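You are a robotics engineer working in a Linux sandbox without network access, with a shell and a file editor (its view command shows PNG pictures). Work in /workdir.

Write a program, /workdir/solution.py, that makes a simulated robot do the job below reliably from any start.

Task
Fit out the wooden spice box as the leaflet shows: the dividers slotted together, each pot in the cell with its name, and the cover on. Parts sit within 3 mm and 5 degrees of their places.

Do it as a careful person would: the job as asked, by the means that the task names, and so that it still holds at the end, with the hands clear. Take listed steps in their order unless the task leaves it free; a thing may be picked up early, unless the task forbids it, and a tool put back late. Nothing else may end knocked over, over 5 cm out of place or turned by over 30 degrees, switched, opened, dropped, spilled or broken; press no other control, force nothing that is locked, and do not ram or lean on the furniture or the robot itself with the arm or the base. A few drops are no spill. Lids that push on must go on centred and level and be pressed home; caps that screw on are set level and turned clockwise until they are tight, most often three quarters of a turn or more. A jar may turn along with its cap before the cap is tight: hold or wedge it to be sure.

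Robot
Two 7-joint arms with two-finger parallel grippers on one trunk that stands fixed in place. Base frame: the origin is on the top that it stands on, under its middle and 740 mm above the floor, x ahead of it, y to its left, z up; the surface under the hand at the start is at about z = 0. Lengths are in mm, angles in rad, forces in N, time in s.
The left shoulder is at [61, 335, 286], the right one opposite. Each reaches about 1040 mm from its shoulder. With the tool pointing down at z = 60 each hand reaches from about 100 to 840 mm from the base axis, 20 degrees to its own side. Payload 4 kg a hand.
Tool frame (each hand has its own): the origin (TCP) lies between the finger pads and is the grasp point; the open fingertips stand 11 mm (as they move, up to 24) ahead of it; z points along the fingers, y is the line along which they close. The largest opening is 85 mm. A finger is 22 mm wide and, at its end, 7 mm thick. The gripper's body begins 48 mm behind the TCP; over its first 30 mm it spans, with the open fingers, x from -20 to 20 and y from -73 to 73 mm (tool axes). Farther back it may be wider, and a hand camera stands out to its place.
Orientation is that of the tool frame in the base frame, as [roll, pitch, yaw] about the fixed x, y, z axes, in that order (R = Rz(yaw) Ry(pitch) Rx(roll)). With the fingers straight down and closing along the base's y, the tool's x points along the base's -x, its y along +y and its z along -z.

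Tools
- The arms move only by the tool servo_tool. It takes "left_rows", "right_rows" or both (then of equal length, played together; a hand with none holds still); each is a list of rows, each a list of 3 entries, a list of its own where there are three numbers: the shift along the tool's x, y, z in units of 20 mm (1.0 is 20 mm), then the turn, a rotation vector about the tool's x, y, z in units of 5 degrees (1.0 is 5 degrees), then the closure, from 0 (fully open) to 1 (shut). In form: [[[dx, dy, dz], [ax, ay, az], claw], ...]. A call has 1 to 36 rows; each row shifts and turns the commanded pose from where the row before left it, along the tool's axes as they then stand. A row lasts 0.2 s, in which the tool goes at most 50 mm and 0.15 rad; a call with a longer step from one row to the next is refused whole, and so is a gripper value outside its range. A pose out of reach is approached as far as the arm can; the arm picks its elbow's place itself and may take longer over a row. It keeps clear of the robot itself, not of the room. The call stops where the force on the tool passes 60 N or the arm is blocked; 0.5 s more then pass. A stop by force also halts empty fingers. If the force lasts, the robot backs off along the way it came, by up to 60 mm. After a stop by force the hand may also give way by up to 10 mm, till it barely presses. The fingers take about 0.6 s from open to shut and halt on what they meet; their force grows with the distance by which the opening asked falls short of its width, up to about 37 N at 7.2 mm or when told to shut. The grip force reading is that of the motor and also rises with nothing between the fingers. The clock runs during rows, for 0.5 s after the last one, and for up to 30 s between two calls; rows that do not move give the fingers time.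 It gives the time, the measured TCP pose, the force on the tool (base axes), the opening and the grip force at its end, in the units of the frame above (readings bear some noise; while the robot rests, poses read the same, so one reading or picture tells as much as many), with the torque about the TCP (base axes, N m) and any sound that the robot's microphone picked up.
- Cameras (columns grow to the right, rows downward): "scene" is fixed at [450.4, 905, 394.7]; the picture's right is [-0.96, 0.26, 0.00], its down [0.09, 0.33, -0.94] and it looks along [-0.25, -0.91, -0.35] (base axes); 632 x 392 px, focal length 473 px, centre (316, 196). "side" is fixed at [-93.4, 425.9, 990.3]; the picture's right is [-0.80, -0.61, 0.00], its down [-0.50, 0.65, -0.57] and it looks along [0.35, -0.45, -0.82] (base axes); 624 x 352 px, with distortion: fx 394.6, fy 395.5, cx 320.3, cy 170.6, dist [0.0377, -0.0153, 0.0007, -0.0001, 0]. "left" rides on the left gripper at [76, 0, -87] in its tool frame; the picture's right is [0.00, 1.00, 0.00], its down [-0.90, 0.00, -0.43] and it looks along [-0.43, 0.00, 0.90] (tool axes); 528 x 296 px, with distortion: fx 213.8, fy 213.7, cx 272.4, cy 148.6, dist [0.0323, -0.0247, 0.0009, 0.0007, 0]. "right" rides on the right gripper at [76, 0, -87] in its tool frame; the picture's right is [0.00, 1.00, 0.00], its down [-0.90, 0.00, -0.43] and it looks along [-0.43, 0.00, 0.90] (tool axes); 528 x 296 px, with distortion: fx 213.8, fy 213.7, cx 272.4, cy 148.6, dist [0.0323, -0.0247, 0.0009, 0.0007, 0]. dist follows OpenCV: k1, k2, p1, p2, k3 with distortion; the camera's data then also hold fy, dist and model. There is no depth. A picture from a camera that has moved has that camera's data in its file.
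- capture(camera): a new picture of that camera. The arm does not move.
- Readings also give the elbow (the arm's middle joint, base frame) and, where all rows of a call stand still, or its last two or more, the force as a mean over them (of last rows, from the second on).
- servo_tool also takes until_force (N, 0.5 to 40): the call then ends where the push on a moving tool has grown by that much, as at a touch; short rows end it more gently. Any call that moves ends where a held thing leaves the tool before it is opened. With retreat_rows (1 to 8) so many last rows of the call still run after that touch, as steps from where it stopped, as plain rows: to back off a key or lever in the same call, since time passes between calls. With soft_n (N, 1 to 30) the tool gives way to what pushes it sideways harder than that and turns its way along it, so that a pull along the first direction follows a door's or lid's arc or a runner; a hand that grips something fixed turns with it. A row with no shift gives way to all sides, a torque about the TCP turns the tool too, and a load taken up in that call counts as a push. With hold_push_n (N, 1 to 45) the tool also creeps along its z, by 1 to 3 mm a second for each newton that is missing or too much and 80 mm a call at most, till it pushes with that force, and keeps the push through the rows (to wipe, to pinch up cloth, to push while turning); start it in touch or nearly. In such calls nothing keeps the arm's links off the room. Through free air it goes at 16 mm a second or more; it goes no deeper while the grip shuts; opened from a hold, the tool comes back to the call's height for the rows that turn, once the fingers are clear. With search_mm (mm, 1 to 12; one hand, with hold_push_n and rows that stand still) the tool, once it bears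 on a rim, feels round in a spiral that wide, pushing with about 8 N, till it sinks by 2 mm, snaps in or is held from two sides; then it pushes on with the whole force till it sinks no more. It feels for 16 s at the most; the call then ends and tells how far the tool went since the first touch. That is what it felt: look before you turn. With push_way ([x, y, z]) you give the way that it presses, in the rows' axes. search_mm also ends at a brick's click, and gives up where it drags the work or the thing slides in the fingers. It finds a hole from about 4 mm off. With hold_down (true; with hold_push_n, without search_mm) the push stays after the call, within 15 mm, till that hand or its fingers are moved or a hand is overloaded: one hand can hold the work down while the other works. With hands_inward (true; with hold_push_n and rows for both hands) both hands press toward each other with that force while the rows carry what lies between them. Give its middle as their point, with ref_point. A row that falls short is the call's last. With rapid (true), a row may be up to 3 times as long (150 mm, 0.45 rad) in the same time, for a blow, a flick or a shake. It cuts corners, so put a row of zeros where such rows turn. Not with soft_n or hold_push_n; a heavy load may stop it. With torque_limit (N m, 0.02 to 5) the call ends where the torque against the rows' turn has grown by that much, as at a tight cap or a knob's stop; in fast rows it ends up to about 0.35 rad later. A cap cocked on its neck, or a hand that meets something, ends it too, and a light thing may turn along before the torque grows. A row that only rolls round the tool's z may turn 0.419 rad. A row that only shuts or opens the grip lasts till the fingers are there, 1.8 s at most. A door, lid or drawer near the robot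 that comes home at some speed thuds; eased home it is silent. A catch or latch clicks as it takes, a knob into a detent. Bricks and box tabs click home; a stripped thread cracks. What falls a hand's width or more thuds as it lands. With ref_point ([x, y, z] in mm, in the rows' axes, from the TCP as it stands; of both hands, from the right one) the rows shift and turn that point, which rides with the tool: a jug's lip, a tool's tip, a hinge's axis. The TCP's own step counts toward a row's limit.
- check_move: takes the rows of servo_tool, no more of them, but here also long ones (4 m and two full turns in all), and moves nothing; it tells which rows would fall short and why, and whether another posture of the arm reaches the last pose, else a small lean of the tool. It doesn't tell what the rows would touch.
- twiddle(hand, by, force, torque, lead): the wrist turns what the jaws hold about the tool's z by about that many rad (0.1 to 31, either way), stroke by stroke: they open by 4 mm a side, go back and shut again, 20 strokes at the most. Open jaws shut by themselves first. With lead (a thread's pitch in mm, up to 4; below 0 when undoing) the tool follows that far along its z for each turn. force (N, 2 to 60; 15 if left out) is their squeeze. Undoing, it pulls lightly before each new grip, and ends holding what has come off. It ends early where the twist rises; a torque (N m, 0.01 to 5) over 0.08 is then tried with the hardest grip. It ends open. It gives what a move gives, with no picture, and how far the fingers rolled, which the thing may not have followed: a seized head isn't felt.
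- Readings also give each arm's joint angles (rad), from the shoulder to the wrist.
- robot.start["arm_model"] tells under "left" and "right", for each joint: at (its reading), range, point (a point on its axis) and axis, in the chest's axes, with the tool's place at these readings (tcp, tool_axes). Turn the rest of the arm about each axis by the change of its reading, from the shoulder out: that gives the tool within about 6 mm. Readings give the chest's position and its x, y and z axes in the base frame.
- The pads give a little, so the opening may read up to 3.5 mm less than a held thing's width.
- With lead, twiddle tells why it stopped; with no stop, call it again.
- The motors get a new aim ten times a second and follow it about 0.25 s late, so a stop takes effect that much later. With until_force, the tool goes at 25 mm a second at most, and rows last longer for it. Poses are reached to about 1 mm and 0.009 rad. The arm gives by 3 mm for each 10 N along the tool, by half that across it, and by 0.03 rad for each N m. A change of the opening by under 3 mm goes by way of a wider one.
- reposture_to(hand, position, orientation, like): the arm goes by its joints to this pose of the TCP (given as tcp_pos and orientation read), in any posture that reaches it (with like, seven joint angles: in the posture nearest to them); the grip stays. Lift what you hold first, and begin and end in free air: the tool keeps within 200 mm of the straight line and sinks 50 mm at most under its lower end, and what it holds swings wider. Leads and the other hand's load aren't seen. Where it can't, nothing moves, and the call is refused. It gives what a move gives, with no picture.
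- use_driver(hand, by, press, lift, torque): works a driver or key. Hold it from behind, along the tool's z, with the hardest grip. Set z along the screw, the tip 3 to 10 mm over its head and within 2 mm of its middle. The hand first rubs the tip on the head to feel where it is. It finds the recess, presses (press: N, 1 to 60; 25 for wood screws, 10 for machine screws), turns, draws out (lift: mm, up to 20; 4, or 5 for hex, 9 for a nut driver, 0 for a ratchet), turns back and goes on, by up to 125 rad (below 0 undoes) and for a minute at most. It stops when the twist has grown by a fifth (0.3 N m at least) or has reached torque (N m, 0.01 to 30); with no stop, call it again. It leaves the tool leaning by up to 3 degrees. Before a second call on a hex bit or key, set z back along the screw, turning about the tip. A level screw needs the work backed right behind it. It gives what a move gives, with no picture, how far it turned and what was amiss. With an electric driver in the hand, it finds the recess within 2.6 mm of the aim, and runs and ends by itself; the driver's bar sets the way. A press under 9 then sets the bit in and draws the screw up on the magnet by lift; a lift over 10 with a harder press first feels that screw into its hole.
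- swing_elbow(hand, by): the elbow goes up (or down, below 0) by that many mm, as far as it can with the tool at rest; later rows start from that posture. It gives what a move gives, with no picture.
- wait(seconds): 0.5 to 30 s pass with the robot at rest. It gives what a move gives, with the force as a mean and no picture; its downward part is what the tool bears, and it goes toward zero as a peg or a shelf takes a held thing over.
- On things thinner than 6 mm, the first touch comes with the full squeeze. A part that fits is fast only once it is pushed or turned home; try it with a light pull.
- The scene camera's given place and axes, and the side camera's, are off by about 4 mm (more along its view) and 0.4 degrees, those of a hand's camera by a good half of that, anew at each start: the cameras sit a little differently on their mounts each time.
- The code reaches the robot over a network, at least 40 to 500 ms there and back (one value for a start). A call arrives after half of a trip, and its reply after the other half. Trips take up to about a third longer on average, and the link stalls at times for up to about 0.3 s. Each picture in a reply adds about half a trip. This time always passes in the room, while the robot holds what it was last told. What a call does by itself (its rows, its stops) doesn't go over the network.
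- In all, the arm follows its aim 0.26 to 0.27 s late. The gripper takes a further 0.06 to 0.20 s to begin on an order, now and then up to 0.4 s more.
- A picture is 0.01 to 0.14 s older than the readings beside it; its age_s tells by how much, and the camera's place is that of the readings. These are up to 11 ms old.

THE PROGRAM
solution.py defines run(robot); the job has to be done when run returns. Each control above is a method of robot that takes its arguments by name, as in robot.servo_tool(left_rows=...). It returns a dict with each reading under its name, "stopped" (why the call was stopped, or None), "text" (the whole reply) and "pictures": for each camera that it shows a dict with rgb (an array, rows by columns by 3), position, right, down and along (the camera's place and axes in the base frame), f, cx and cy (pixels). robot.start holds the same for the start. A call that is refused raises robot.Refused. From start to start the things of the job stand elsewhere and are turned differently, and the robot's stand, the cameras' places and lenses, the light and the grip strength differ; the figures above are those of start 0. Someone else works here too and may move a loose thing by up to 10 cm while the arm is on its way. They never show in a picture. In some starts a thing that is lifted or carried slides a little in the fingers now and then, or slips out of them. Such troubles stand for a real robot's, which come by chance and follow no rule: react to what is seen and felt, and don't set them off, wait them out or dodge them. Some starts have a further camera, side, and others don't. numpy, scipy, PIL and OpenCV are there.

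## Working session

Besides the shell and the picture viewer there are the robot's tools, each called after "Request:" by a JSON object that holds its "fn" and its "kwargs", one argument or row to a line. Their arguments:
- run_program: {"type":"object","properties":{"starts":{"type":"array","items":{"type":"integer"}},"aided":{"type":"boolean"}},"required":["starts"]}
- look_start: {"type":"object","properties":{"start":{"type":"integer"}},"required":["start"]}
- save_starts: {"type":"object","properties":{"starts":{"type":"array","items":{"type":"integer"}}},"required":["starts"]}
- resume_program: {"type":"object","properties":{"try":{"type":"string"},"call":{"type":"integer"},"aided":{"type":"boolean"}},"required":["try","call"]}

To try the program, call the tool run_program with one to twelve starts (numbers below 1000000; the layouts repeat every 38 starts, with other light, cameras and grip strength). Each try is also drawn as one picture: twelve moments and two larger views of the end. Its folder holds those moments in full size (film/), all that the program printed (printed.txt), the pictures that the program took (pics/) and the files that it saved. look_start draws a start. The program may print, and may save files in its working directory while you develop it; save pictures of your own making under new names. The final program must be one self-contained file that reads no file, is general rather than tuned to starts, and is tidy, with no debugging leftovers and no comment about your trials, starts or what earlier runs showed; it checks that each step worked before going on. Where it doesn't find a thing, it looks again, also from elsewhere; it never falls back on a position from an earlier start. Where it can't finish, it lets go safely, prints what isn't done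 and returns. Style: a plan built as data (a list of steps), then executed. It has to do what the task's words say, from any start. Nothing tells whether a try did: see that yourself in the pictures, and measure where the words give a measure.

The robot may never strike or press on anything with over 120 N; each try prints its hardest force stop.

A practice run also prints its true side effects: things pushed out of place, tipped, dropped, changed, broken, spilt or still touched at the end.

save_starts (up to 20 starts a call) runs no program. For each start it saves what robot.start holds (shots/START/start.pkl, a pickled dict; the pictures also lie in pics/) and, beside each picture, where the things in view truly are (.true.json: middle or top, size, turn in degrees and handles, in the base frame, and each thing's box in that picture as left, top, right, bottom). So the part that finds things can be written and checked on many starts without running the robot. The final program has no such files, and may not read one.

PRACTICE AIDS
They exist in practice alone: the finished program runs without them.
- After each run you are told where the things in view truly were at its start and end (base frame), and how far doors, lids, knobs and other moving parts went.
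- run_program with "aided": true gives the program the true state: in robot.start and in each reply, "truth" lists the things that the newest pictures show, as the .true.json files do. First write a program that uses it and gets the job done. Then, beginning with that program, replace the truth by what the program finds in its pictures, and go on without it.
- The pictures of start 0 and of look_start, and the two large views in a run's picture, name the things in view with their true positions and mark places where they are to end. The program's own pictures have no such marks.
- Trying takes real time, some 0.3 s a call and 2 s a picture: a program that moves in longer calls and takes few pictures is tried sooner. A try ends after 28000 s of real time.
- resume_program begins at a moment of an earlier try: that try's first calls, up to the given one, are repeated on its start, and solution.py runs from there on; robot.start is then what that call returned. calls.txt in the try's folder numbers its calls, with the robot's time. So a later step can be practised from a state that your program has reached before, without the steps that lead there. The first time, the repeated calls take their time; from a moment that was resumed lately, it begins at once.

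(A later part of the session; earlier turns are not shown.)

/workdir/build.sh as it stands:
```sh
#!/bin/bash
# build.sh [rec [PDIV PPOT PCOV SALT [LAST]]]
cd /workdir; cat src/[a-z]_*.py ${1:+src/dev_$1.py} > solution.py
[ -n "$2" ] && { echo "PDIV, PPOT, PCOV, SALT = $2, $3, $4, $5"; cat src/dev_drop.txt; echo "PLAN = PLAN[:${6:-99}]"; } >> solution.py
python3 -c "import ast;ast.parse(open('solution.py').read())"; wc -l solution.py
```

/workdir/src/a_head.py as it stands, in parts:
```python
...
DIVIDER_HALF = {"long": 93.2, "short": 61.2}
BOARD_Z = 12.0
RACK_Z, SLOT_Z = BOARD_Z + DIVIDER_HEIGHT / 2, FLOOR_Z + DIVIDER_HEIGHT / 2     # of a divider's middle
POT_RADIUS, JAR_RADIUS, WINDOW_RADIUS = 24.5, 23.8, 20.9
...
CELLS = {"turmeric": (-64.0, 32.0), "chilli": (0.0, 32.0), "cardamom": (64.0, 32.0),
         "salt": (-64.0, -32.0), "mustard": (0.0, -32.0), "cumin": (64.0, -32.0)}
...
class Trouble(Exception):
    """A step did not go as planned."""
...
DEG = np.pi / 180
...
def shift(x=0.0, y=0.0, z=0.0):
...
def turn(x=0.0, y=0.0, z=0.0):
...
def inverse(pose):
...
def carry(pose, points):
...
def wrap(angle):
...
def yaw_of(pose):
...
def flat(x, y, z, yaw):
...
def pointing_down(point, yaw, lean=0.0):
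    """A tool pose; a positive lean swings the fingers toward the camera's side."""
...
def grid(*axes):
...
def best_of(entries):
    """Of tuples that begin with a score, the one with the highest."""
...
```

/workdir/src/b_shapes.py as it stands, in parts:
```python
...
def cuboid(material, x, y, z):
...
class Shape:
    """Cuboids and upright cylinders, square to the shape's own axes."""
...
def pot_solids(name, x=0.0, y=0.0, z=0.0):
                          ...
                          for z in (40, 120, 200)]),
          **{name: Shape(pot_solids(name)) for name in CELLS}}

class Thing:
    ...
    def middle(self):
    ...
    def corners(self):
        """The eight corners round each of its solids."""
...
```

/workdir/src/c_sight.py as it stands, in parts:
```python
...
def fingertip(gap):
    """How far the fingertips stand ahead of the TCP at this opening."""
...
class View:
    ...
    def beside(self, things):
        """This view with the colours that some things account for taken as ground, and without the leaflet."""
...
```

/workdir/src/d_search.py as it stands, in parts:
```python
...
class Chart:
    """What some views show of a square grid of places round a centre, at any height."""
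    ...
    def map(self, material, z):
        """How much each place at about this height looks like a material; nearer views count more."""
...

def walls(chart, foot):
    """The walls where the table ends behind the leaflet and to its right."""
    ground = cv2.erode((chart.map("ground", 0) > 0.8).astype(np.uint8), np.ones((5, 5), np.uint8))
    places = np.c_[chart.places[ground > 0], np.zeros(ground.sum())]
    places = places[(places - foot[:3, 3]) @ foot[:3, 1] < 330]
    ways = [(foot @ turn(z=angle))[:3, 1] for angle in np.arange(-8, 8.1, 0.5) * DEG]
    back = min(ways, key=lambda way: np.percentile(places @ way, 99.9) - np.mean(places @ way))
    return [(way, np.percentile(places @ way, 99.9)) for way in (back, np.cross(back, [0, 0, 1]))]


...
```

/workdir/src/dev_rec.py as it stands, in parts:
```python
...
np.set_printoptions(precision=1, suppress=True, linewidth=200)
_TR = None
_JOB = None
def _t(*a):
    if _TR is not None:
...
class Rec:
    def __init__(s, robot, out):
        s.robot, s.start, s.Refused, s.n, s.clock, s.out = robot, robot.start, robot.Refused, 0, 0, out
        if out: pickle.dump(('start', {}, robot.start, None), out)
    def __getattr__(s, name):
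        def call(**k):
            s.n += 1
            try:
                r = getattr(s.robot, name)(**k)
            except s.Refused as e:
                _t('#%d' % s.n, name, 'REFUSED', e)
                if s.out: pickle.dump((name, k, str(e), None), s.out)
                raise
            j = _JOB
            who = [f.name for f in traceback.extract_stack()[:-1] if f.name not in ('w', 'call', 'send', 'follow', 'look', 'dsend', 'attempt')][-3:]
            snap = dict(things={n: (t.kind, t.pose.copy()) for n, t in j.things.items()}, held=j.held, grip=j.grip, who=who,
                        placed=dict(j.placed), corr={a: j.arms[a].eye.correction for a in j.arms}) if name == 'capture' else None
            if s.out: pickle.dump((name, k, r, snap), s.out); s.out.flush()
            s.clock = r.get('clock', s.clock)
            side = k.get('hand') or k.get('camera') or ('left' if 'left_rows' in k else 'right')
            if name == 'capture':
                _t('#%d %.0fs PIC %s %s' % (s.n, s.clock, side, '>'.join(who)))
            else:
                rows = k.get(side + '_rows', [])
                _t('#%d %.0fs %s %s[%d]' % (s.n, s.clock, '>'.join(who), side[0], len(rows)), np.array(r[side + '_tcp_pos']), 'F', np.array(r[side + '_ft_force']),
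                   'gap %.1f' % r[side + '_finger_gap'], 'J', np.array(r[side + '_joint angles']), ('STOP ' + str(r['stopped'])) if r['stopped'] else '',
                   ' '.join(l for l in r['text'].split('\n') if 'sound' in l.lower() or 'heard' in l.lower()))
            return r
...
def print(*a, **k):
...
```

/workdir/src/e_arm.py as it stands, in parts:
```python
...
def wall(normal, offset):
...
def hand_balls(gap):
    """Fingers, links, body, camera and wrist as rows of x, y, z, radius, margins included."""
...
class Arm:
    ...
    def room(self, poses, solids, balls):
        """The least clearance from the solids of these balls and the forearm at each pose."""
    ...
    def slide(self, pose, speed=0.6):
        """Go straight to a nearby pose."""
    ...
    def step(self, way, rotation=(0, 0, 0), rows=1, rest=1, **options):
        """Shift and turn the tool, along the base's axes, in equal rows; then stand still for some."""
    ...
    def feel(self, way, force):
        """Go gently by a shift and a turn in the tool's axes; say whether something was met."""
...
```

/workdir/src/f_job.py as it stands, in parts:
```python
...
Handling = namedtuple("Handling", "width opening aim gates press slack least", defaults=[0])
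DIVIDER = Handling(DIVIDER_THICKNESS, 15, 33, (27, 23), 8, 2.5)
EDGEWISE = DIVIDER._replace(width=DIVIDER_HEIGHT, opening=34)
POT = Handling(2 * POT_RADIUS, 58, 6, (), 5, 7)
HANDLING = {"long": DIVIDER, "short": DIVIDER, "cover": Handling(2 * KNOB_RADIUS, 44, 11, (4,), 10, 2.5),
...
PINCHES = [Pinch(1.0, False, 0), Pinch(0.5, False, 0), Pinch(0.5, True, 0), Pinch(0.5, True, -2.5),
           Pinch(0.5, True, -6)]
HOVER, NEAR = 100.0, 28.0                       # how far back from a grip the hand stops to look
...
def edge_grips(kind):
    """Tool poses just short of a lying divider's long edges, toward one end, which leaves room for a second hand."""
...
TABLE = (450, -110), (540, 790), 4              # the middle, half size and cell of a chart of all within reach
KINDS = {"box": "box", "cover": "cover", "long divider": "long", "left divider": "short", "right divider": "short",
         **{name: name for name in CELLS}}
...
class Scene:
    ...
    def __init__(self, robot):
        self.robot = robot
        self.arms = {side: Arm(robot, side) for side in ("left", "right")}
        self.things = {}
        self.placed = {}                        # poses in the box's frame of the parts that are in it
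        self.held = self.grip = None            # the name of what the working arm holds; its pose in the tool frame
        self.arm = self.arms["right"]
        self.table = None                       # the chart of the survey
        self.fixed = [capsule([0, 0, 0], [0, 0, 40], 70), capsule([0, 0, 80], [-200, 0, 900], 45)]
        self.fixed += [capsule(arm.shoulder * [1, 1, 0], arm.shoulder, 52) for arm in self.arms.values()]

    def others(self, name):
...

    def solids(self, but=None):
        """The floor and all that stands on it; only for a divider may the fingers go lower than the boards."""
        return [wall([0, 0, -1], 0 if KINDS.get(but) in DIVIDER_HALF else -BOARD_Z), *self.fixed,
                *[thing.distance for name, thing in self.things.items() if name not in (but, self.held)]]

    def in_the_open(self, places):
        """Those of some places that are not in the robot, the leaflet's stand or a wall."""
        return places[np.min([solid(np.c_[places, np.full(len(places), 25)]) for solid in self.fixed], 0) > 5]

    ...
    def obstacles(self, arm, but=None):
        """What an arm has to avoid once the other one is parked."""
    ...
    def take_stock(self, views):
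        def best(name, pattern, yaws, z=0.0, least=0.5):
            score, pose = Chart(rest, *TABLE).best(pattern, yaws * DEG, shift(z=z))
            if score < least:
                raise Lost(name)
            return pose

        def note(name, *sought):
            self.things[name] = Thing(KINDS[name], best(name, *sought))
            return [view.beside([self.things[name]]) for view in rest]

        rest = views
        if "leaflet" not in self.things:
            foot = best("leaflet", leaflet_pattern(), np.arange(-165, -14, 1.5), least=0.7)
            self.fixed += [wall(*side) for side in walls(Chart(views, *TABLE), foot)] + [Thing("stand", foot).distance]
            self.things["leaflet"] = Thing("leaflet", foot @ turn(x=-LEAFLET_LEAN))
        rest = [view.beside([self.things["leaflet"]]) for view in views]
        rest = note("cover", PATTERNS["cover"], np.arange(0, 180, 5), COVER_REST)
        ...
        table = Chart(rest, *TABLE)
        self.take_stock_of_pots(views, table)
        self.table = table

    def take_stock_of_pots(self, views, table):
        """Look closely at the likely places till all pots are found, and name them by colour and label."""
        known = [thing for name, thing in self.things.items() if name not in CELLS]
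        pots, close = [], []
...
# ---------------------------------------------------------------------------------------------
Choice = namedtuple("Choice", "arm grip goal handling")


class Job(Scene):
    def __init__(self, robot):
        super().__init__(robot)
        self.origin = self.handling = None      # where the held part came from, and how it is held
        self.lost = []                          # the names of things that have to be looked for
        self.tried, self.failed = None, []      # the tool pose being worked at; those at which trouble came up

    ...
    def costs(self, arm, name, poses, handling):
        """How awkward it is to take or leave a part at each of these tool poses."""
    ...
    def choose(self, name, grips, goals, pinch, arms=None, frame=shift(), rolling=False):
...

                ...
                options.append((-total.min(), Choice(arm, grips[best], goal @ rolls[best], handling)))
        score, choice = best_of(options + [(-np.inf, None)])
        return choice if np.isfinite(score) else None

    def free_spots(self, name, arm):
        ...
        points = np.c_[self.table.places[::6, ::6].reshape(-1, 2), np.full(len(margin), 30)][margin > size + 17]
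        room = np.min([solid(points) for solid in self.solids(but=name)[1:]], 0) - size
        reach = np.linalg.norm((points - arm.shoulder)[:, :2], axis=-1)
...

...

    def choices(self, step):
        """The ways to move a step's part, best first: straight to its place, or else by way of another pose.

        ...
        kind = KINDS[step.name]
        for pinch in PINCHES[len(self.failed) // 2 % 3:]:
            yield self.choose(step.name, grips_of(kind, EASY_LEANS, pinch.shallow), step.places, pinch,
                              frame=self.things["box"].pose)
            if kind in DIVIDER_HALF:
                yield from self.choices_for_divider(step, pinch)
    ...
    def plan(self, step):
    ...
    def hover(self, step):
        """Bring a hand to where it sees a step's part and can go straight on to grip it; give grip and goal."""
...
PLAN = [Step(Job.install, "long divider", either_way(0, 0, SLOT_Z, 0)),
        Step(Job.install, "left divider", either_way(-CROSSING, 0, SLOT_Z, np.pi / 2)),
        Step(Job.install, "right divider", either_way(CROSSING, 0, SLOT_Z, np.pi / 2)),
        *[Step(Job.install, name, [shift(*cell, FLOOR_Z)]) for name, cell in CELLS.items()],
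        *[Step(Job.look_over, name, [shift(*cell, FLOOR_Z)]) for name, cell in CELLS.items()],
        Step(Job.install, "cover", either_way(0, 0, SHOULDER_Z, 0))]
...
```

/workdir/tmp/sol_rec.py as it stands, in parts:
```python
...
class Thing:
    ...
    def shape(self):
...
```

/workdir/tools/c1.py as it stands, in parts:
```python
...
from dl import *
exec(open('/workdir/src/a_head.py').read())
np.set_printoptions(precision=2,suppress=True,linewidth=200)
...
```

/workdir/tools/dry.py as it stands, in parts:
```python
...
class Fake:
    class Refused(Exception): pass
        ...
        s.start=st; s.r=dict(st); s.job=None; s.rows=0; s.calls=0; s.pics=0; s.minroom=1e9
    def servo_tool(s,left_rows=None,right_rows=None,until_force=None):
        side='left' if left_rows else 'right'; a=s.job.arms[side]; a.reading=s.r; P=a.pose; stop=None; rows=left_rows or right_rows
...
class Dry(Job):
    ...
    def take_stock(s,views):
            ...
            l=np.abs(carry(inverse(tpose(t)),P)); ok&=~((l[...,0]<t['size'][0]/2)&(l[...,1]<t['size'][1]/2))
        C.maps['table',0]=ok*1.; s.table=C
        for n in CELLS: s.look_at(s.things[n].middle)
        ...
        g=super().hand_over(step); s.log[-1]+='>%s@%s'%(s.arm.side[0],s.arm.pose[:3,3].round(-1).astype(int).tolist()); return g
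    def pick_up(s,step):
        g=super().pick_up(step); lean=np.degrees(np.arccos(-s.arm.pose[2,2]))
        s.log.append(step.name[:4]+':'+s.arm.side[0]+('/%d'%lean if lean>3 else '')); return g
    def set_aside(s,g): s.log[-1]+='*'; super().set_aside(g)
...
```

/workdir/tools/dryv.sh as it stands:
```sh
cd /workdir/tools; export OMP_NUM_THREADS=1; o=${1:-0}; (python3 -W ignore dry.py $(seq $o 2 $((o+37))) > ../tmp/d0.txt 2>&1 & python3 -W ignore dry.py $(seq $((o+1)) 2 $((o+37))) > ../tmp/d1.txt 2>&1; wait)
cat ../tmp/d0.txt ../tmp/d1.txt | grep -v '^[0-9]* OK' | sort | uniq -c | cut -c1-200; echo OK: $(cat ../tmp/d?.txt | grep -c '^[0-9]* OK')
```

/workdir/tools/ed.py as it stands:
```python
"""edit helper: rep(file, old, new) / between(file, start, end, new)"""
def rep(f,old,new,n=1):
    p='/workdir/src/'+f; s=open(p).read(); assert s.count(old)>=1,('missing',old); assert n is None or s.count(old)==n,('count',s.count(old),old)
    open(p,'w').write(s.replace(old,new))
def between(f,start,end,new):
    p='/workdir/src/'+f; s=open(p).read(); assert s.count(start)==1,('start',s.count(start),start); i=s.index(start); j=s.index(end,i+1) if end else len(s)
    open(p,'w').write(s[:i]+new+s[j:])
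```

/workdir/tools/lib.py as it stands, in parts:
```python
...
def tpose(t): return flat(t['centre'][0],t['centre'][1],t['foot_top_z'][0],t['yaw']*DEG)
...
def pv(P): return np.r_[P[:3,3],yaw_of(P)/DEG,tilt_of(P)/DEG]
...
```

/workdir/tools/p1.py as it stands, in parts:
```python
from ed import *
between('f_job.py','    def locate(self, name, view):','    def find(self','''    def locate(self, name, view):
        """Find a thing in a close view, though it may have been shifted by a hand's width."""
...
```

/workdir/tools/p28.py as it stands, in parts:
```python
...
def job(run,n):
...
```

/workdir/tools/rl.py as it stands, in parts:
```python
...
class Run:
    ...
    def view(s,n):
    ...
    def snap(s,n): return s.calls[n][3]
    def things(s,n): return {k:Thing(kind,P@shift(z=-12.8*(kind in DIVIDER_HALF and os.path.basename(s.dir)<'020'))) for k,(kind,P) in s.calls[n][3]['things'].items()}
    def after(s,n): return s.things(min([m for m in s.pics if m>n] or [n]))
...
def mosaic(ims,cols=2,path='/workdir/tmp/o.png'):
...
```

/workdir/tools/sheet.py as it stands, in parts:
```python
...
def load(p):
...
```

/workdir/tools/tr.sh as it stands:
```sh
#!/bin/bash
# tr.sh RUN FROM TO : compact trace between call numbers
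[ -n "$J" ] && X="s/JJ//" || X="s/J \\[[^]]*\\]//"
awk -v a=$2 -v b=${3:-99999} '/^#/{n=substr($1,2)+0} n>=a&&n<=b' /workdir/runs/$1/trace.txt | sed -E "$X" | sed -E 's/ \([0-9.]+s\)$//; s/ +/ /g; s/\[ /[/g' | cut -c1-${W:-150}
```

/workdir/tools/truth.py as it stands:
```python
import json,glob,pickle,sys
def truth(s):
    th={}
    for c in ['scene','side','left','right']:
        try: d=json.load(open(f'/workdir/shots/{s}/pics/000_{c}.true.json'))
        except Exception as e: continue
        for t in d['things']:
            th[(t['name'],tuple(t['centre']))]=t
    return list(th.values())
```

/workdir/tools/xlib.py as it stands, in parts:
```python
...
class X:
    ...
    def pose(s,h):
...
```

```bash
cd /workdir/tools && python3 - <<'EOF'
from rl import *
from truth import truth
for s in range(38):
    T=truth(s); print(s,[(t['name'][:3],np.round(t['size']).astype(int).tolist(),round(t['centre'][0]),round(t['centre'][1]),t['yaw']) for t in T if 'board' in t['name']])
ims=[]
import glob
for d in sorted(glob.glob('/workdir/runs/025_*'))[:8]:
    R=Run(os.path.basename(d)); ns=[m for m in R.pics if R.snap(m)['who'][-1]=='look_out'][:5]; V=[R.view(m) for m in ns]
    C=Chart(V,*TABLE); b=C.map('board',12); t=C.map('table',0)
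    ims.append((np.dstack([t,b,b])*255).astype(np.uint8)[::-1,::-1])
mosaic(ims,4)
EOF
```

```text
0 [('jar', [250, 170, 12], 365, -350, -90.0), ('div', [450, 160, 21], 373, 244, -95.0)]
1 [('jar', [250, 170, 12], 415, -400, -90.0), ('div', [450, 160, 21], 415, 230, -90.0)]
2 [('jar', [250, 170, 12], 415, -400, -90.0), ('div', [450, 160, 21], 423, 228, -89.0)]
3 [('jar', [250, 170, 12], 315, -400, -90.0)]
4 [('div', [450, 160, 21], 272, 32, -45.0), ('jar', [250, 170, 12], 718, -407, -44.0)]
5 [('jar', [250, 170, 12], 419, -405, -91.0), ('div', [450, 160, 21], 420, 226, -88.0)]
6 [('jar', [250, 170, 12], 415, -400, -90.0), ('div', [450, 160, 21], 415, 230, -90.0)]
7 [('div', [450, 160, 21], 415, 230, -90.0), ('jar', [250, 170, 12], 415, -400, -90.0)]
8 [('div', [450, 160, 21], 204, 27, -47.0)]
9 [('jar', [250, 170, 12], 365, -350, -90.0), ('div', [450, 160, 21], 361, 241, -94.0)]
10 [('jar', [250, 170, 12], 365, -350, -90.0), ('div', [450, 160, 21], 365, 280, -90.0)]
11 [('jar', [250, 170, 12], 431, -394, -90.0), ('div', [450, 160, 21], 409, 222, -93.0)]
12 [('jar', [250, 170, 12], 415, -400, -90.0), ('div', [450, 160, 21], 415, 230, -90.0)]
13 [('jar', [250, 170, 12], 265, -350, -90.0)]
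14 [('jar', [250, 170, 12], 365, -350, -90.0), ('div', [450, 160, 21], 375, 278, -92.0)]
15 [('jar', [250, 170, 12], 415, -400, -90.0), ('div', [450, 160, 21], 407, 218, -87.0)]
16 [('jar', [250, 170, 12], 415, -400, -90.0), ('div', [450, 160, 21], 415, 224, -91.0)]
17 [('jar', [250, 170, 12], 415, -400, -90.0), ('div', [450, 160, 21], 415, 230, -90.0)]
18 [('jar', [250, 170, 12], 418, -395, -88.0), ('div', [450, 160, 21], 406, 219, -92.0)]
19 [('jar', [250, 170, 12], 265, -250, -90.0), ('div', [450, 160, 21], 266, 368, -93.0)]
20 [('jar', [250, 170, 12], 644, -454, -59.0), ('div', [450, 160, 21], 201, 20, -46.0)]
21 [('jar', [250, 170, 12], 365, -350, -90.0), ('div', [450, 160, 21], 370, 266, -91.0)]
22 [('div', [450, 160, 21], 419, 219, -92.0)]
23 [('jar', [250, 170, 12], 415, -400, -90.0), ('div', [450, 160, 21], 406, 231, -92.0)]
24 [('jar', [250, 170, 12], 353, -368, -88.0), ('div', [450, 160, 21], 373, 265, -89.0)]
25 [('div', [450, 160, 21], 419, 221, -89.0)]
26 [('jar', [250, 170, 12], 415, -400, -90.0), ('div', [450, 160, 21], 416, 228, -93.0)]
27 [('jar', [250, 170, 12], 315, -400, -90.0), ('div', [450, 160, 21], 318, 232, -92.0)]
28 [('jar', [250, 170, 12], 413, -406, -91.0), ('div', [450, 160, 21], 400, 229, -95.0)]
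29 [('jar', [250, 170, 12], 415, -400, -90.0), ('div', [450, 160, 21], 413, 219, -89.0)]
30 [('jar', [250, 170, 12], 644, -426, -44.0)]
31 [('jar', [250, 170, 12], 415, -400, -90.0), ('div', [450, 160, 21], 430, 222, -91.0)]
32 [('jar', [250, 170, 12], 315, -400, -90.0)]
33 [('div', [450, 160, 21], 211, 39, -43.0)]
34 [('jar', [250, 170, 12], 415, -400, -90.0), ('div', [450, 160, 21], 432, 233, -88.0)]
35 [('div', [450, 160, 21], 367, 282, -92.0), ('jar', [250, 170, 12], 365, -350, -90.0)]
36 [('jar', [250, 170, 12], 415, -400, -90.0), ('div', [450, 160, 21], 409, 233, -88.0)]
37 [('jar', [250, 170, 12], 647, -414, -45.0)]
```

View /workdir/tmp/o.png

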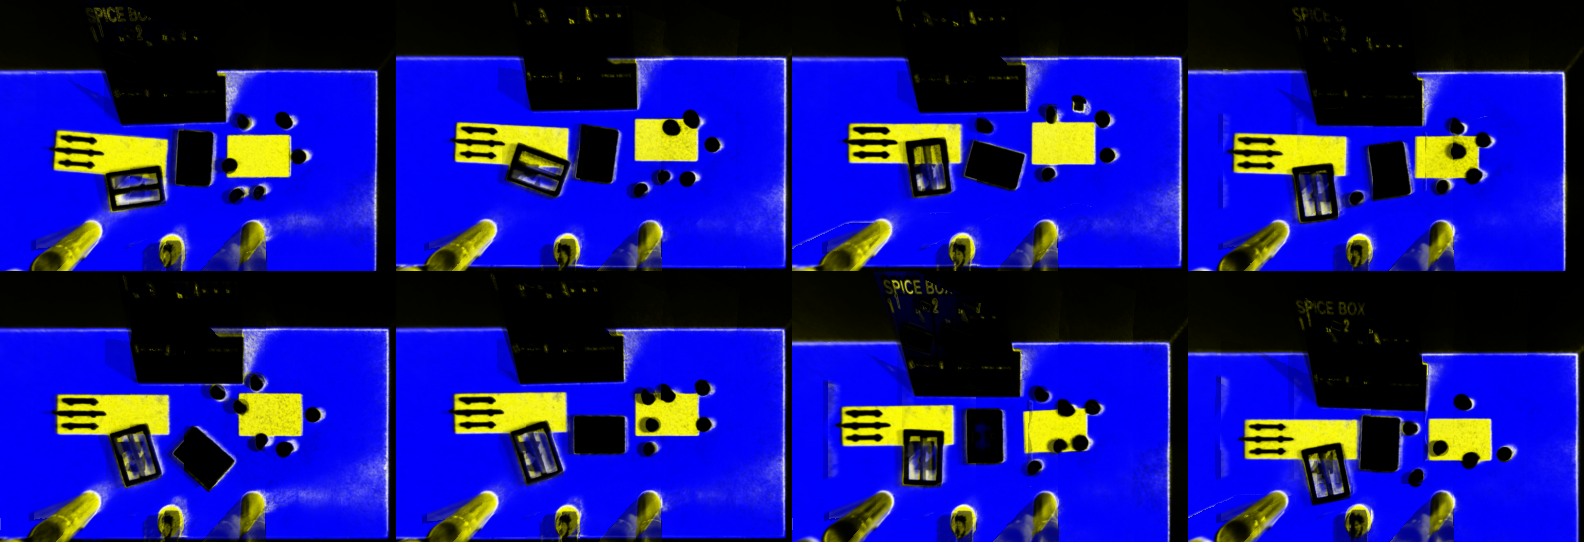

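```bash
cd /workdir/tools && cat > e2.py <<'EOF'
from ed import *
F='f_job.py'
rep('a_head.py','BOARD_Z = 12.0\n','BOARD_Z, BOARD_HALF = 12.0, {"divider board": (225.0, 80.0), "jar board": (125.0, 85.0)}\n')
rep('b_shapes.py','''          **{name: Shape(pot_solids(name)) for name in CELLS}}''','''          **{name: Shape([cuboid("board", (-x, x), (-y, y), (0, BOARD_Z))]) for name, (x, y) in BOARD_HALF.items()},
          **{name: Shape(pot_solids(name)) for name in CELLS}}''')
rep('d_search.py','''def walls(chart, foot):''','''def board_pattern(half):
    """The inside and the outside of each of a board's edges."""
    edges = [grid(*[[end], np.linspace(-0.9, 0.9, 9)][::order]) for end in (-1, 1) for order in (1, -1)]
    return [(material, np.c_[np.vstack(edges) * np.add(half, out), np.full(36, BOARD_Z)])
            for material, out in (("board", -15), ("board", -4), ("table", 4))]


def walls(chart, foot):''')
EOF
python3 e2.py; python3 - <<'EOF'
from rl import *
from truth import truth
import glob,time
for d in sorted(glob.glob('/workdir/runs/02[45]_*')):
    R=Run(os.path.basename(d)); ns=[m for m in R.pics if R.snap(m)['who'][-1]=='look_out'][:5]; V=[R.view(m) for m in ns]
    T={t['name']:t for m in ns for t in R.truth(m)}; out=[]; t0=time.time()
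    for k,h in BOARD_HALF.items():
        C=Chart(V,*TABLE); s,P=C.best(board_pattern(h),np.arange(0,180,1.5)*DEG); t=T.get(k)
        out.append('%.2f %s'%(s,np.r_[P[:2,3]-t['centre'][:2],wrap(2*(yaw_of(P)-t['yaw']*DEG))/2/DEG].round(1) if t else pv(P)))
        C=None
    print(d[-11:],out,'%.1fs'%(time.time()-t0))
EOF
```

```text
/024_start1 ['0.79 [414. 228.   0.  90.   0.]', '0.84 [-1.  0.  0.]'] 0.9s
024_start10 ['0.79 [370. 276.   0.  90.   0.]', '0.85 [ 1. -6.  0.]'] 0.9s
024_start16 ['0.83 [418.  224.    0.   88.5   0. ]', '0.82 [ 3. -4.  0.]'] 0.9s
024_start18 ['0.78 [410.  216.    0.   88.5   0. ]', '0.72 [ 4.  -5.  -0.5]'] 0.8s
024_start20 ['0.65 [ 1.  -8.  -0.5]', '0.87 [ 642. -460.    0.  123.    0.]'] 0.9s
024_start22 ['0.75 [418. 216.   0.  87.   0.]', '0.81 [-1. -4.  0.]'] 0.8s
024_start24 ['0.81 [ 1. -5. -1.]', '0.74 [ 17. 528.  -2.]'] 0.8s
024_start26 ['0.79 [414.  224.    0.   85.5   0. ]', '0.83 [-1. -4.  0.]'] 0.9s
024_start29 ['0.79 [414. 220.   0.  90.   0.]', '0.88 [-1. -4.  0.]'] 0.9s
024_start31 ['0.75 [430. 220.   0.  90.   0.]', '0.86 [-1. -4.  0.]'] 0.9s
024_start35 ['0.71 [366.  280.    0.   88.5   0. ]', '0.87 [ 1. -2.  0.]'] 0.8s
/024_start5 ['0.75 [418.  224.    0.   91.5   0. ]', '0.75 [ -5. 729.   1.]'] 0.9s
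/025_start0 ['0.76 [ 1.  -4.   0.5]', '0.85 [ 1. -2.  0.]'] 0.8s
025_start11 ['0.76 [410.  220.    0.   85.5   0. ]', '0.82 [ 434. -400.    0.   90.    0.]'] 0.8s
025_start12 ['0.81 [418. 232.   0.  90.   0.]', '0.95 [ 3. -4.  0.]'] 0.8s
025_start14 ['0.79 [374.  272.    0.   88.5   0. ]', '0.76 [-3. -2.  0.]'] 0.8s
025_start17 ['0.79 [418. 228.   0.  90.   0.]', '0.83 [3. 0. 0.]'] 0.8s
/025_start2 ['0.79 [426. 224.   0.  90.   0.]', '0.76 [  7. 720.   0.]'] 0.8s
025_start24 ['0.82 [374. 260.   0.  90.   0.]', '0.74 [ 17. 528.  -2.]'] 0.8s
/025_start3 ['0.82 [3. 2. 0.]', '0.85 [ 3. -8.  0.]'] 0.8s
/025_start5 ['0.75 [418.  224.    0.   91.5   0. ]', '0.75 [ -5. 729.   1.]'] 0.8s
/025_start6 ['0.79 [418. 228.   0.  90.   0.]', '0.82 [ 3. -4.  0.]'] 0.8s
/025_start7 ['0.77 [414. 228.   0.  90.   0.]', '0.75 [  3. 724.   0.]'] 0.8s
/025_start9 ['0.79 [ 1.  -5.  -0.5]', '0.77 [ 1. -6.  0.]'] 0.8s
```

```bash
cd /workdir/tools && cat > e3.py <<'EOF'
from ed import *
F='f_job.py'
rep(F,'''        self.table = None                       # the chart of the survey
''','''        self.table, self.boards = None, []      # the chart of the survey; the flat boards on the table
''')
between(F,'    def solids(self, but=None):','    def in_the_open','''    def solids(self, but=None):
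        """The floor and all that stands on it; only for a divider may the fingers go down beside the boards."""
        boards = [board.distance for board in self.boards if KINDS.get(but) in DIVIDER_HALF]
        return [wall([0, 0, -1], 0 if boards else -BOARD_Z), *boards, *self.fixed,
                *[thing.distance for name, thing in self.things.items() if name not in (but, self.held)]]

''')
rep(F,'''        self.take_stock_of_pots(views, table)
        self.table = table
''','''        self.take_stock_of_pots(views, table)
        for kind, half in BOARD_HALF.items():
            self.boards.append(Thing(kind, best(kind, board_pattern(half), np.arange(0, 180, 1.5), least=0)))
            rest = [view.beside(self.boards) for view in rest]
        self.table = table
''')
rep(F,'''room = np.min([solid(points) for solid in self.solids(but=name)[1:]], 0) - size''','''room = np.min([solid(points) for solid in self.fixed + [thing.distance for thing in self.others(name)]], 0) - size''')
rep(F,'''    def choices(self, step):''','''    def choose_drag(self, name):
        """The choice with which shut fingers, set on a divider, draw it to where they get round it; or None."""
        thing, solids, options = self.things[name], self.solids(but=name)[1:], []
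        spots = carry(thing.pose, grid(np.linspace(-0.8, 0.8, 5) * thing.shape.high[0], [0], [-7, 0, 7])) + [0, 0, 5]
        touches = np.array([pointing_down(spot, yaw_of(thing.pose) + yaw * DEG, lean * DEG) @ shift(z=-fingertip(0))
                            for spot in spots for yaw, lean in grid(range(0, 360, 45), (0, 15, -15))])
        lying = flat(*thing.middle[:2], thing.corners[..., 2].min() + 4, yaw_of(thing.pose)) @ turn(x=90 * DEG)
        outline, grips = carry(thing.pose, thing.shape.points) + [0, 0, 5], lying @ edge_grips(thing.kind)
        for arm in self.arms.values():
            starting = self.costs(arm, name, touches, SHUT) + np.abs(carry(inverse(thing.pose), touches[:, :3, 3])[:, 0]) / 30
            good = np.argsort(starting)[:min(np.isfinite(starting).sum(), 30)]
            for yaw, length in grid(np.arange(0, 360, 15) * DEG + yaw_of(thing.pose), (25, 50, 90, 140)) if len(good) else ():
                path = np.linspace(0, length, 8)[:, None] * [np.cos(yaw), np.sin(yaw), 0]
                rooms = np.array([solid(outline + path[:, None]).min(1) for solid in solids])
                if (rooms < np.minimum(rooms[:, :1], 1) - 2).any():
                    continue
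                ending = min(self.costs(hand, name, shift(*path[-1]) @ grips, EDGEWISE._replace(opening=46)).min()
                             for hand in self.arms.values())
                total = starting[good] + ending + length / 50 + arm.costs(
                    [shift(*way) @ touches[good] for way in path[1:]], self.obstacles(arm, but=name), 0)
                options.append((-total.min(), Choice(arm, inverse(thing.pose) @ touches[good[total.argmin()]],
                                                     shift(*path[-1]) @ thing.pose, SHUT)))
        return cheapest(options)

    def choices(self, step):''')
rep(F,'''        score, choice = best_of(options + [(-np.inf, None)])
        return choice if np.isfinite(score) else None
''','''        return cheapest(options)
''')
rep(F,'''Choice = namedtuple("Choice", "arm grip goal handling")

''','''Choice = namedtuple("Choice", "arm grip goal handling")


def cheapest(options):
    """Of pairs of a score and a choice, the best choice, or None if none is possible."""
    score, choice = best_of(options + [(-np.inf, None)])
    return choice if np.isfinite(score) else None

''')
rep(F,'''POT = Handling(''','''SHUT = DIVIDER._replace(width=0, opening=0)     # to drag a divider with the fingertips
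POT = Handling(''')
rep(F,'''        for pinch in PINCHES[len(self.failed) // 2 % 3:]:
''','''        for pinch in PINCHES[len(self.failed) // 2 % 3:]:
            if kind in DIVIDER_HALF and pinch is PINCHES[2] and :
                yield self.choose_drag(step.name)
''')
EOF
sed -n '/def choices(self/,/def plan(/p' ../src/f_job.py
```

```text
    def choices(self, step):
        """The ways to move a step's part, best first: straight to its place, or else by way of another pose.

        After repeated trouble, the roomier pinches are left out.
        """
        kind = KINDS[step.name]
        for pinch in PINCHES[len(self.failed) // 2 % 3:]:
            yield self.choose(step.name, grips_of(kind, EASY_LEANS, pinch.shallow), step.places, pinch,
                              frame=self.things["box"].pose)
            if kind in DIVIDER_HALF:
                yield from self.choices_for_divider(step, pinch)
            elif kind in CELLS:
                yield from self.choices_for_pot(step, pinch)

    def plan(self, step):
```

```bash
cd /workdir/tools && python3 - <<'EOF'
s=open('e3.py').read()
i=s.index("rep(F,'''        for pinch in PINCHES[len")
s=s[:i]+"""rep(F,'''        for pinch in PINCHES[len(self.failed) // 2 % 3:]:
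''','''        for pinch in PINCHES[len(self.failed) // 2 % 4:]:
            if kind in DIVIDER_HALF and pinch.least < 0:
                yield self.choose_drag(step.name)
''')
rep(F,'''    def pick_up(self, step):
        \"\"\"Take a step's part; give its goal.\"\"\"
        name, thing, (grip, goal) = step.name, self.things[step.name], self.hover(step)
        arm = self.arm
''','''    def drag(self, name, grip, goal):
        \"\"\"Press lightly on a divider and draw it along; where it ends up has to be seen afterwards.\"\"\"
        arm, thing = self.arm, self.things[name]
        way = (goal - thing.pose)[:3, 3] * [1, 1, 0]
        arm.slide(thing.pose @ grip @ shift(z=-NEAR))
        arm.feel(np.r_[0, 0, NEAR + 12, 0, 0, 0], 3)
        arm.step(way, rows=int(np.linalg.norm(way) / 4.5) + 1, hold_push_n=5)
        thing.pose, self.failed = goal, []
        self.lost.append(name)

    def pick_up(self, name, grip):
        arm, thing = self.arm, self.things[name]
''')
rep(F,'''            raise Trouble(f"the {name} doesn't come up freely")
        return goal
''','''            raise Trouble(f"the {name} doesn't come up freely")
''')
rep(F,'''        goal = self.pick_up(step)
''','''        grip, goal = self.hover(step)
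        if self.handling is SHUT:
            self.drag(step.name, grip, goal)
            return False
        self.pick_up(step.name, grip)
''')
"""
open('e3.py','w').write(s)
EOF
python3 e3.py
python3 - <<'EOF'
import re
p='/workdir/tools/dry.py'; s=open(p).read()
s=s.replace("""    def pick_up(s,step):
        g=super().pick_up(step); lean""","""    def drag(s,n,g,goal):
        s.log.append('DRAG%d'%np.linalg.norm((goal-s.things[n].pose)[:3,3])); super().drag(n,g,goal); s.lost.pop()
    def pick_up(s,name,grip):
        g=super().pick_up(name,grip); lean""").replace("s.log.append(step.name[:4]+':'","s.log.append(name[:4]+':'").replace("until_force=None):","until_force=None,hold_push_n=None):")
s=s.replace("        C.maps['table',0]=ok*1.; s.table=C","        C.maps['table',0]=ok*1.; s.table=C; s.boards=[Thing(t['name'],tpose(t)) for t in T if 'board' in t['name']]")
open(p,'w').write(s)
p='/workdir/src/dev_rec.py'; s=open(p).read()
s=s.replace("""        s.robot, s.start, s.Refused, s.n, s.clock, s.out = robot, robot.start, robot.Refused, 0, 0, out
        if out: pickle.dump(('start', {}, robot.start, None), out)
""","""        s.robot, s.start, s.Refused, s.n, s.clock, s.out = robot, robot.start, robot.Refused, 0, 0, out
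        if REPLAY: s.old = open(REPLAY[0], 'rb'); s.start = pickle.load(s.old)[2]
        if out: pickle.dump(('start', {}, s.start, None), out)
""").replace("""                r = getattr(s.robot, name)(**k)
""","""                if REPLAY and s.n <= REPLAY[1]:
                    o = pickle.load(s.old); r = o[2]
                    if o[0] != name or o[1].keys() != k.keys(): raise SystemExit('replay differs at %d' % s.n)
                    if isinstance(r, str): raise s.Refused(r)
                else:
                    r = getattr(s.robot, name)(**k)
""").replace("_TR = None\n","_TR = None\nREPLAY = None\n",1)
open(p,'w').write(s)
EOF
cat > p29.py <<'EOF'
from p28 import *
J=job('025_start5',103); name='left divider'; st=[s for s in PLAN if s.name==name][0]
print([pv(b.pose) for b in J.boards])
for n in (93,103,130):
    J.things=Run('025_start5').after(n); t=time.time(); c=J.plan(st); T=J.things[name].pose@c.grip
    print(pv(J.things[name].pose),c.arm.side,c.handling,T[:3,3],T[:3,2],T[:3,1],'room',c.arm.room(T[None],J.obstacles(c.arm,name),hand_balls(c.handling.opening)),'goal',c.goal[:3,3],'%.1fs'%(time.time()-t))
EOF
python3 p29.py; head -3 ../runs/025_start5/calls.txt; sed -n 93,96p ../runs/025_start5/calls.txt | cut -c1-200; ls ../runs/025_start5
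```

```text
[array([418. , 224. ,   0. ,  91.5,   0. ]), array([ 418., -412.,    0.,   90.,    0.])]
[339.11 -13.4    2.22   0.36  90.  ] right Handling(width=0, opening=0, aim=33, gates=(27, 23), press=8, slack=2.5, least=0) [314.59  -6.55  31.02] [ 0.  0. -1.] [ 0.01 -1.    0.  ] room [4.8] goal [199.11 -14.28   2.22] 3.3s
[339.91 -12.91   8.95   0.33  59.71] right Handling(width=0, opening=0, aim=33, gates=(27, 23), press=8, slack=2.5, least=0) [315.43  -7.01  34.  ] [-0.  0. -1.] [ 0.01 -1.   -0.  ] room [5.11] goal [199.91 -13.72   8.95] 3.4s
[339.82 -12.79   7.69  -0.11  61.39] right Handling(width=0, opening=0, aim=33, gates=(27, 23), press=8, slack=2.5, least=0) [315.41  -6.59  32.76] [-0.  0. -1.] [-0. -1.  0.] room [5.11] goal [199.83 -12.51   7.69] 3.4s
1 1.5 s servo_tool
2 7.3 s reposture_to
3 9.2 s servo_tool
93 180.3 s capture
94 185.6 s servo_tool
95 187.7 s servo_tool
96 189.1 s servo_tool
calls.txt
film
film.png
pics
printed.txt
rec.pkl
solution.py
trace.txt
```

```bash
cd /workdir && ./build.sh rec 0.25 0.45 0.3 2 3 && echo "REPLAY = ('/workdir/runs/025_start5/rec.pkl', 93)" >> solution.py
```

```text
2268 solution.py
```

Request:
{"fn": "resume_program", "kwargs": {
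  "try": "025_start5",
  "call": 93,
  "aided": true
}}

```text
start 5: the program ran to its end; ended at 589 s after 179 calls; force stops 0; side effects: none; picture: runs/026_start5/film.png
truly, at the start (base frame, mm): wooden spice box middle [335.0, -130.0, 19.0], turned -90.0 degrees; long divider middle [415.0, 346.0, 25.0], turned -88.0 degrees; short divider middle [368.0, 345.0, 25.0], turned -88.0 degrees; short divider middle [463.0, 348.0, 25.0], turned -88.0 degrees; turmeric pot middle [430.0, -512.0, 36.0], turned 17.0 degrees; chilli pot middle [273.0, -355.0, 24.0], turned 100.0 degrees; cardamom pot middle [480.0, -414.0, 36.0], turned -166.0 degrees; salt pot middle [452.0, -85.0, 24.0], turned -109.0 degrees; mustard pot middle [352.0, -495.0, 36.0], turned 105.0 degrees; cumin pot middle [479.0, -318.0, 36.0], turned -54.0 degrees; glazed cover middle [273.0, 91.0, 37.0], turned 179.0 degrees; spice box leaflet middle [632.0, -21.0, 133.0], turned -87.0 degrees; jar board middle [419.0, -405.0, 6.0], turned -91.0 degrees; divider board middle [420.0, 226.0, 11.0], turned -88.0 degrees
truly, at the end (base frame, mm): wooden spice box middle [336.0, -131.0, 19.0], turned -89.0 degrees; long divider middle [336.0, -130.0, 21.0], turned -89.0 degrees; short divider middle [337.0, -163.0, 21.0], turned 1.0 degrees; short divider middle [336.0, -98.0, 21.0], turned -179.0 degrees; turmeric pot middle [430.0, -512.0, 36.0], turned 17.0 degrees; chilli pot middle [273.0, -355.0, 24.0], turned 100.0 degrees; cardamom pot middle [480.0, -414.0, 36.0], turned -166.0 degrees; salt pot middle [452.0, -85.0, 24.0], turned -109.0 degrees; mustard pot middle [352.0, -495.0, 36.0], turned 105.0 degrees; cumin pot middle [479.0, -318.0, 36.0], turned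 -54.0 degrees; glazed cover middle [273.0, 91.0, 37.0], turned 179.0 degrees; jar board middle [419.0, -405.0, 6.0], turned -91.0 degrees
Done: install the long divider
TEST DROP left divider
the left divider is not between the fingers
Done: install the left divider
TEST DROP right divider
the right divider is not between the fingers
Done: install the right divider
clock 589 calls 272 cpu 78
```

```bash
cd /workdir && bash tools/tr.sh 026_start5 93 135 | grep -vE "refine|PIC" | head -60
```

```text
 search left divider at [338.5 -82.8] True [339.1 -13.4 2.2 0.4 90. ]
 plan left divider right open 0 least 0 tool [314.6 -6.6 31. ] lean 0
#94 210s park>travel>go l[15] [440.5 -45.5 701.6] F [-0.4 -0.2 -0.4] gap 14.6 
#95 214s go>travel>go r[16] [319.1 -5. 133.7] F [0. 0.1 0.3] gap 0.1 
 locate left divider [340.4 -13.3 2.2 -0.2 90. ]
#97 216s install>drag>slide r[5] [314.2 -8.4 58.9] F [-0.4 -0.5 0.2] gap 0.1 
#98 219s install>drag>feel r[12] [315.3 -7.2 31.8] F [0.2 -0.1 -0.2] gap 0.1 STOP stopped in row 9 (right hand): the force on the tool changed by as m
#99 226s install>drag>step r[33] [174.3 -6.1 24. ] F [2.4 0.8 3.2] gap 0.1 
#100 227s carry_out>recover>step r[1] [174.2 -6.1 24. ] F [2.2 1.2 3. ] gap 0.1 
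#101 229s carry_out>recover>step r[7] [172.8 -5.7 84.1] F [-0.4 0.2 0.8] gap 0.1 
#102 231s go>travel>go r[5] [242.9 -15.5 153.4] F [-0.4 0.7 -1.1] gap 0.1 
#104 234s go>travel>go r[10] [224.6 25.4 152.2] F [-0.3 -0.1 -0.4] gap 0.1 
#106 237s go>travel>go r[12] [164.3 14.6 152.1] F [-1. -1.8 0. ] gap 0.1 
#107 239s go>travel>go r[0] [163.8 14.6 152.7] F [0.8 -0.1 -1.1] gap 0.1 
 search left divider at [199.1 -14.3] True [339.8 -13.8 5.5 -0.2 90. ]
 plan left divider right open 0 least 0 tool [339.8 -6.8 34.3] lean 0
#109 252s go>travel>go r[20] [339.3 -7.6 134.7] F [-0.5 -0.9 -0.3] gap 0.1 
 locate left divider [340.2 -13.6 5.5 -0.3 90. ]
#111 254s install>drag>slide r[5] [341.7 -6.9 62.7] F [0.5 0. -0.1] gap 0.1 
#112 256s install>drag>feel r[12] [341.6 -6. 35.6] F [-0.5 -0.7 0.8] gap 0.1 STOP stopped in row 9 (right hand): the force on the tool changed by as m
#113 259s install>drag>step r[7] [365.1 -6.1 35.3] F [-1.6 -1. 2.8] gap 0.1 
#114 260s carry_out>recover>step r[1] [365.1 -6.1 35.3] F [-1.7 -0.3 3.2] gap 0.1 
#115 262s carry_out>recover>step r[7] [364.5 -5.8 95.6] F [-0.2 -0.4 -0.6] gap 0.1 
#116 263s go>travel>go r[5] [408.6 -29.2 152. ] F [0. 0.7 -0.3] gap 0.1 
#118 266s go>travel>go r[10] [398.4 13.5 152.5] F [1.2 1.1 0.4] gap 0.1 
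#120 270s go>travel>go r[13] [342.9 26.6 152.6] F [0.2 -0.2 0. ] gap 0.1 
 search left divider at [364.8 -13.9] True [339.9 -13.4 4.1 179.7 90. ]
 plan left divider left open 0 least 0 tool [291. -6.2 33.2] lean 0
#122 285s park>travel>go r[29] [349.1 -525.4 428.7] F [0.5 0.7 -0.2] gap 0.1 
#123 287s travel>go>straighten l[0] [441.1 -45.2 701.7] F [-0.4 -1.1 0.3] gap 14.6 
#124 291s go>travel>go l[16] [288.8 -6.6 131.2] F [1.1 -0.2 -0.6] gap 0.1 
 locate left divider [339.4 -14.2 4.1 -179.5 90. ]
#126 293s install>drag>slide l[5] [290.5 -8.9 62.4] F [0.2 0.1 0.2] gap 0.1 
#127 296s install>drag>feel l[12] [291.1 -8.2 32.5] F [0.1 -0.4 0. ] gap 0.1 STOP stopped in row 10 (left hand): the force on the tool changed by as m
#128 298s install>drag>step l[7] [317. -7.8 27.8] F [-2.2 -0.4 5.2] gap 0.1 
#129 299s carry_out>recover>step l[1] [317.1 -7.8 27.8] F [-1.7 -0.2 4.4] gap 0.1 
#130 301s carry_out>recover>step l[7] [318.1 -7.6 85.8] F [0.3 -0.4 -0.1] gap 0.1 
#131 303s go>travel>go l[7] [342.7 -52.6 152.5] F [0.8 0.5 -0.1] gap 0.1 
#133 306s go>travel>go l[12] [397.3 -42.3 154.4] F [0.2 -0.3 -1.1] gap 0.1 
#135 310s go>travel>go l[10] [407.3 2.9 152.7] F [-0.1 -0.6 -0.2] gap 0.1 
```

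```bash
cd /workdir && bash tools/tr.sh 026_start5 135 200 | grep -E "search|plan|drag>|>>>|pick_up" | head -30; cd tools; python3 - <<'EOF'
from rl import *
R=Run('026_start5'); last=None
for n in range(90,190):
    T=R.truth(n); o=[(np.round(t['centre'],0).tolist(),t['yaw'],t.get('tilt')) for t in T if t['name']=='short divider' and t['centre'][1]<100]
    if o and o!=last: print(n,o); last=o
EOF
python3 pv.py 026_start5 - 96 110 125
```

```text
#136 310s PIC left seek>search>look_at
 search left divider at [364.9 -13.5] True [347. -13. 1.6 0.4 90. ]
 plan left divider right open 0 least 0 tool [322.4 -6.2 30.6] lean 0
#141 330s install>drag>slide r[5] [323.9 -7. 59. ] F [-0.5 -0.1 0.5] gap 0.1 
#142 332s install>drag>feel r[12] [324. -7.6 27.9] F [-0.3 0.6 0.3] gap 0.1 STOP stopped in row 11 (right hand): the force on the tool changed by as m
#143 340s install>drag>step r[33] [183.6 -7.1 27.8] F [2.9 1.3 5.6] gap 0.1 
#147 344s PIC right seek>search>look_at
#149 348s PIC right seek>search>look_at
#152 353s PIC right seek>search>look_at
 search left divider at [207. -14.1] True [234.9 -12.2 1.9 -0.1 90. ]
 plan left divider left open 0 least 0 tool [234.9 -19.2 30.7] lean 0
#156 375s install>drag>slide l[5] [234.7 -16.9 58.8] F [-0.6 1. 0.2] gap 0.1 
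#157 378s install>drag>feel l[12] [234. -17.6 27.7] F [0.5 0. 1.2] gap 0.1 STOP stopped in row 11 (left hand): the force on the tool changed by as muc
#158 381s install>drag>step l[13] [184.5 -17.3 27.7] F [1.3 0.4 5.2] gap 0.1 
#162 386s PIC left seek>search>look_at
#164 390s PIC left seek>search>look_at
#166 393s PIC left seek>search>look_at
 search left divider at [184.9 -12.1] True [189.5 -11.4 2. -0. 90. ]
 plan left divider left open 34 least 0 tool [143.5 -11.4 29.8] lean 0
#169 404s install>pick_up>slide l[5] [142.8 -10.3 57.7] F [0.5 0.6 -0.9] gap 34.2 
#170 404s PIC left try_step>install>pick_up
#171 407s install>pick_up>feel l[8] [143.1 -12. 29.7] F [-0.1 -0.9 -0.1] gap 34.2 
#172 407s PIC left try_step>install>pick_up
#173 410s install>pick_up>straddle l[12] [142.9 -13.2 23.4] F [-0.2 0.3 0.9] gap 34.2 STOP stopped in row 9 (left hand): the force on the tool changed
#174 411s pick_up>take>set_opening l[1] [143.5 -12.9 24. ] F [0.5 -0.6 2.7] gap 26.0 
#175 413s install>pick_up>step l[5] [142.3 -12.3 53.6] F [0.3 -0.4 0. ] gap 26.0 
90 [([340.0, -14.0, 7.0], 180.0, 63)]
99 [([339.0, -14.0, 6.0], 180.0, 72)]
112 [([339.0, -14.0, 5.0], 180.0, 72)]
113 [([339.0, -14.0, 6.0], 180.0, 72)]
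127 [([339.0, -14.0, 4.0], 180.0, 78)]
128 [([347.0, -14.0, 2.0], -180.0, 90)]
143 [([236.0, -12.0, 2.0], 180.0, 90)]
145 [([235.0, -13.0, 2.0], 180.0, 90)]
158 [([190.0, -13.0, 2.0], 180.0, 90)]
160 [([190.0, -12.0, 2.0], 180.0, 90)]
174 [([190.0, -13.0, 2.0], 180.0, 90)]
175 [([189.0, -13.0, 32.0], 180.0, 90)]
176 [([402.0, -1.0, 169.0], 180.0, 45)]
177 [([401.0, -1.0, 169.0], 180.0, 45)]
184 [([401.0, 0.0, 169.0], 180.0, 45)]
```

View /workdir/tmp/o.png

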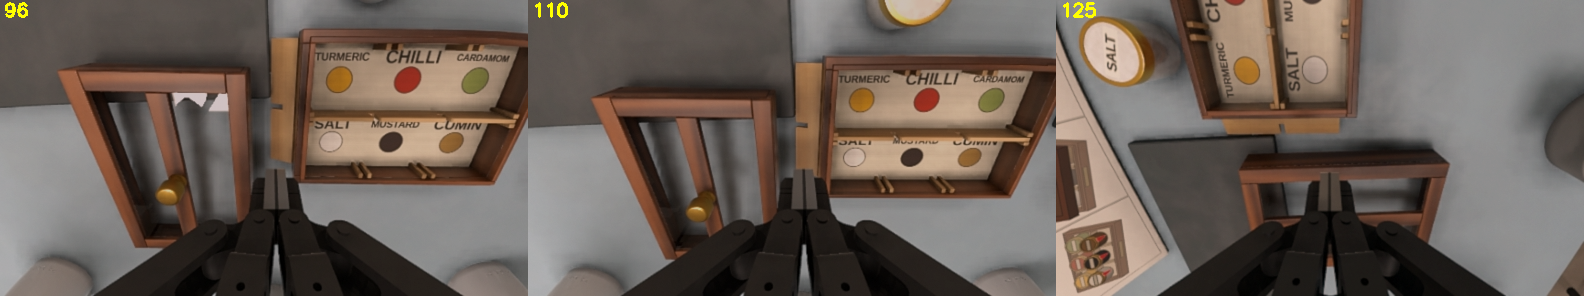

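```bash
cd /workdir && bash tools/dryv.sh 0; LIE=1 bash tools/dryv.sh 0; grep -h DRAG tmp/d?.txt | cut -c1-200 | head; cp -r src hist/v12; ./build.sh rec 1.0 0 0 5 3
```

```text
OK: 38
      1    seek long divider [212.48  76.3    2.   -43.07  90.  ] [(0, 0), (2, 45), (11, 20), (20, 6)]
      2    seek long divider [352.92 118.04   2.   159.2   90.  ] [(0, 0), (2, -4), (20, 6)]
      2    seek long divider [372.3  133.84   2.   159.2   90.  ] [(0, 0), (2, -4), (10, 75), (20, 5)]
      1 2 FAIL DRAG25 DRAG25 DRAG25 DRAG25 DRAG25 DRAG25 DRAG25 DRAG25 DRAG25 DRAG25 DRAG25 DRAG25 DRAG25 DRAG25 DRAG25 | 238s 109 calls 30 pics cpu 180
OK: 37
2 FAIL DRAG25 DRAG25 DRAG25 DRAG25 DRAG25 DRAG25 DRAG25 DRAG25 DRAG25 DRAG25 DRAG25 DRAG25 DRAG25 DRAG25 DRAG25 | 238s 109 calls 30 pics cpu 180
8 OK long:r/9>l@[340, 10, 350](279,0.71,0.70) left:r>l@[420, -110, 180](279,0.70,0.70) DRAG24 righ:l/9>r@[410, -140, 180](279,0.70,0.70) | 341s 122 calls 41 pics cpu 13
12 OK DRAG25 DRAG50 DRAG50 long:r>l@[420, -110, 180](279,0.71,0.70) left:r>l@[420, 10, 180](279,0.71,0.70) righ:l/9>r@[220, 120, 260](279,0.63,0.70) | 346s 129 calls 43 pics cpu 36
24 OK long:l>r@[380, -130, 180](279,0.70,0.70) left:r/10>l@[410, 140, 180](279,0.68,0.70) DRAG50 righ:l>r@[380, -10, 180](279,0.69,0.54) | 310s 116 calls 41 pics cpu 10
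2268 solution.py
```

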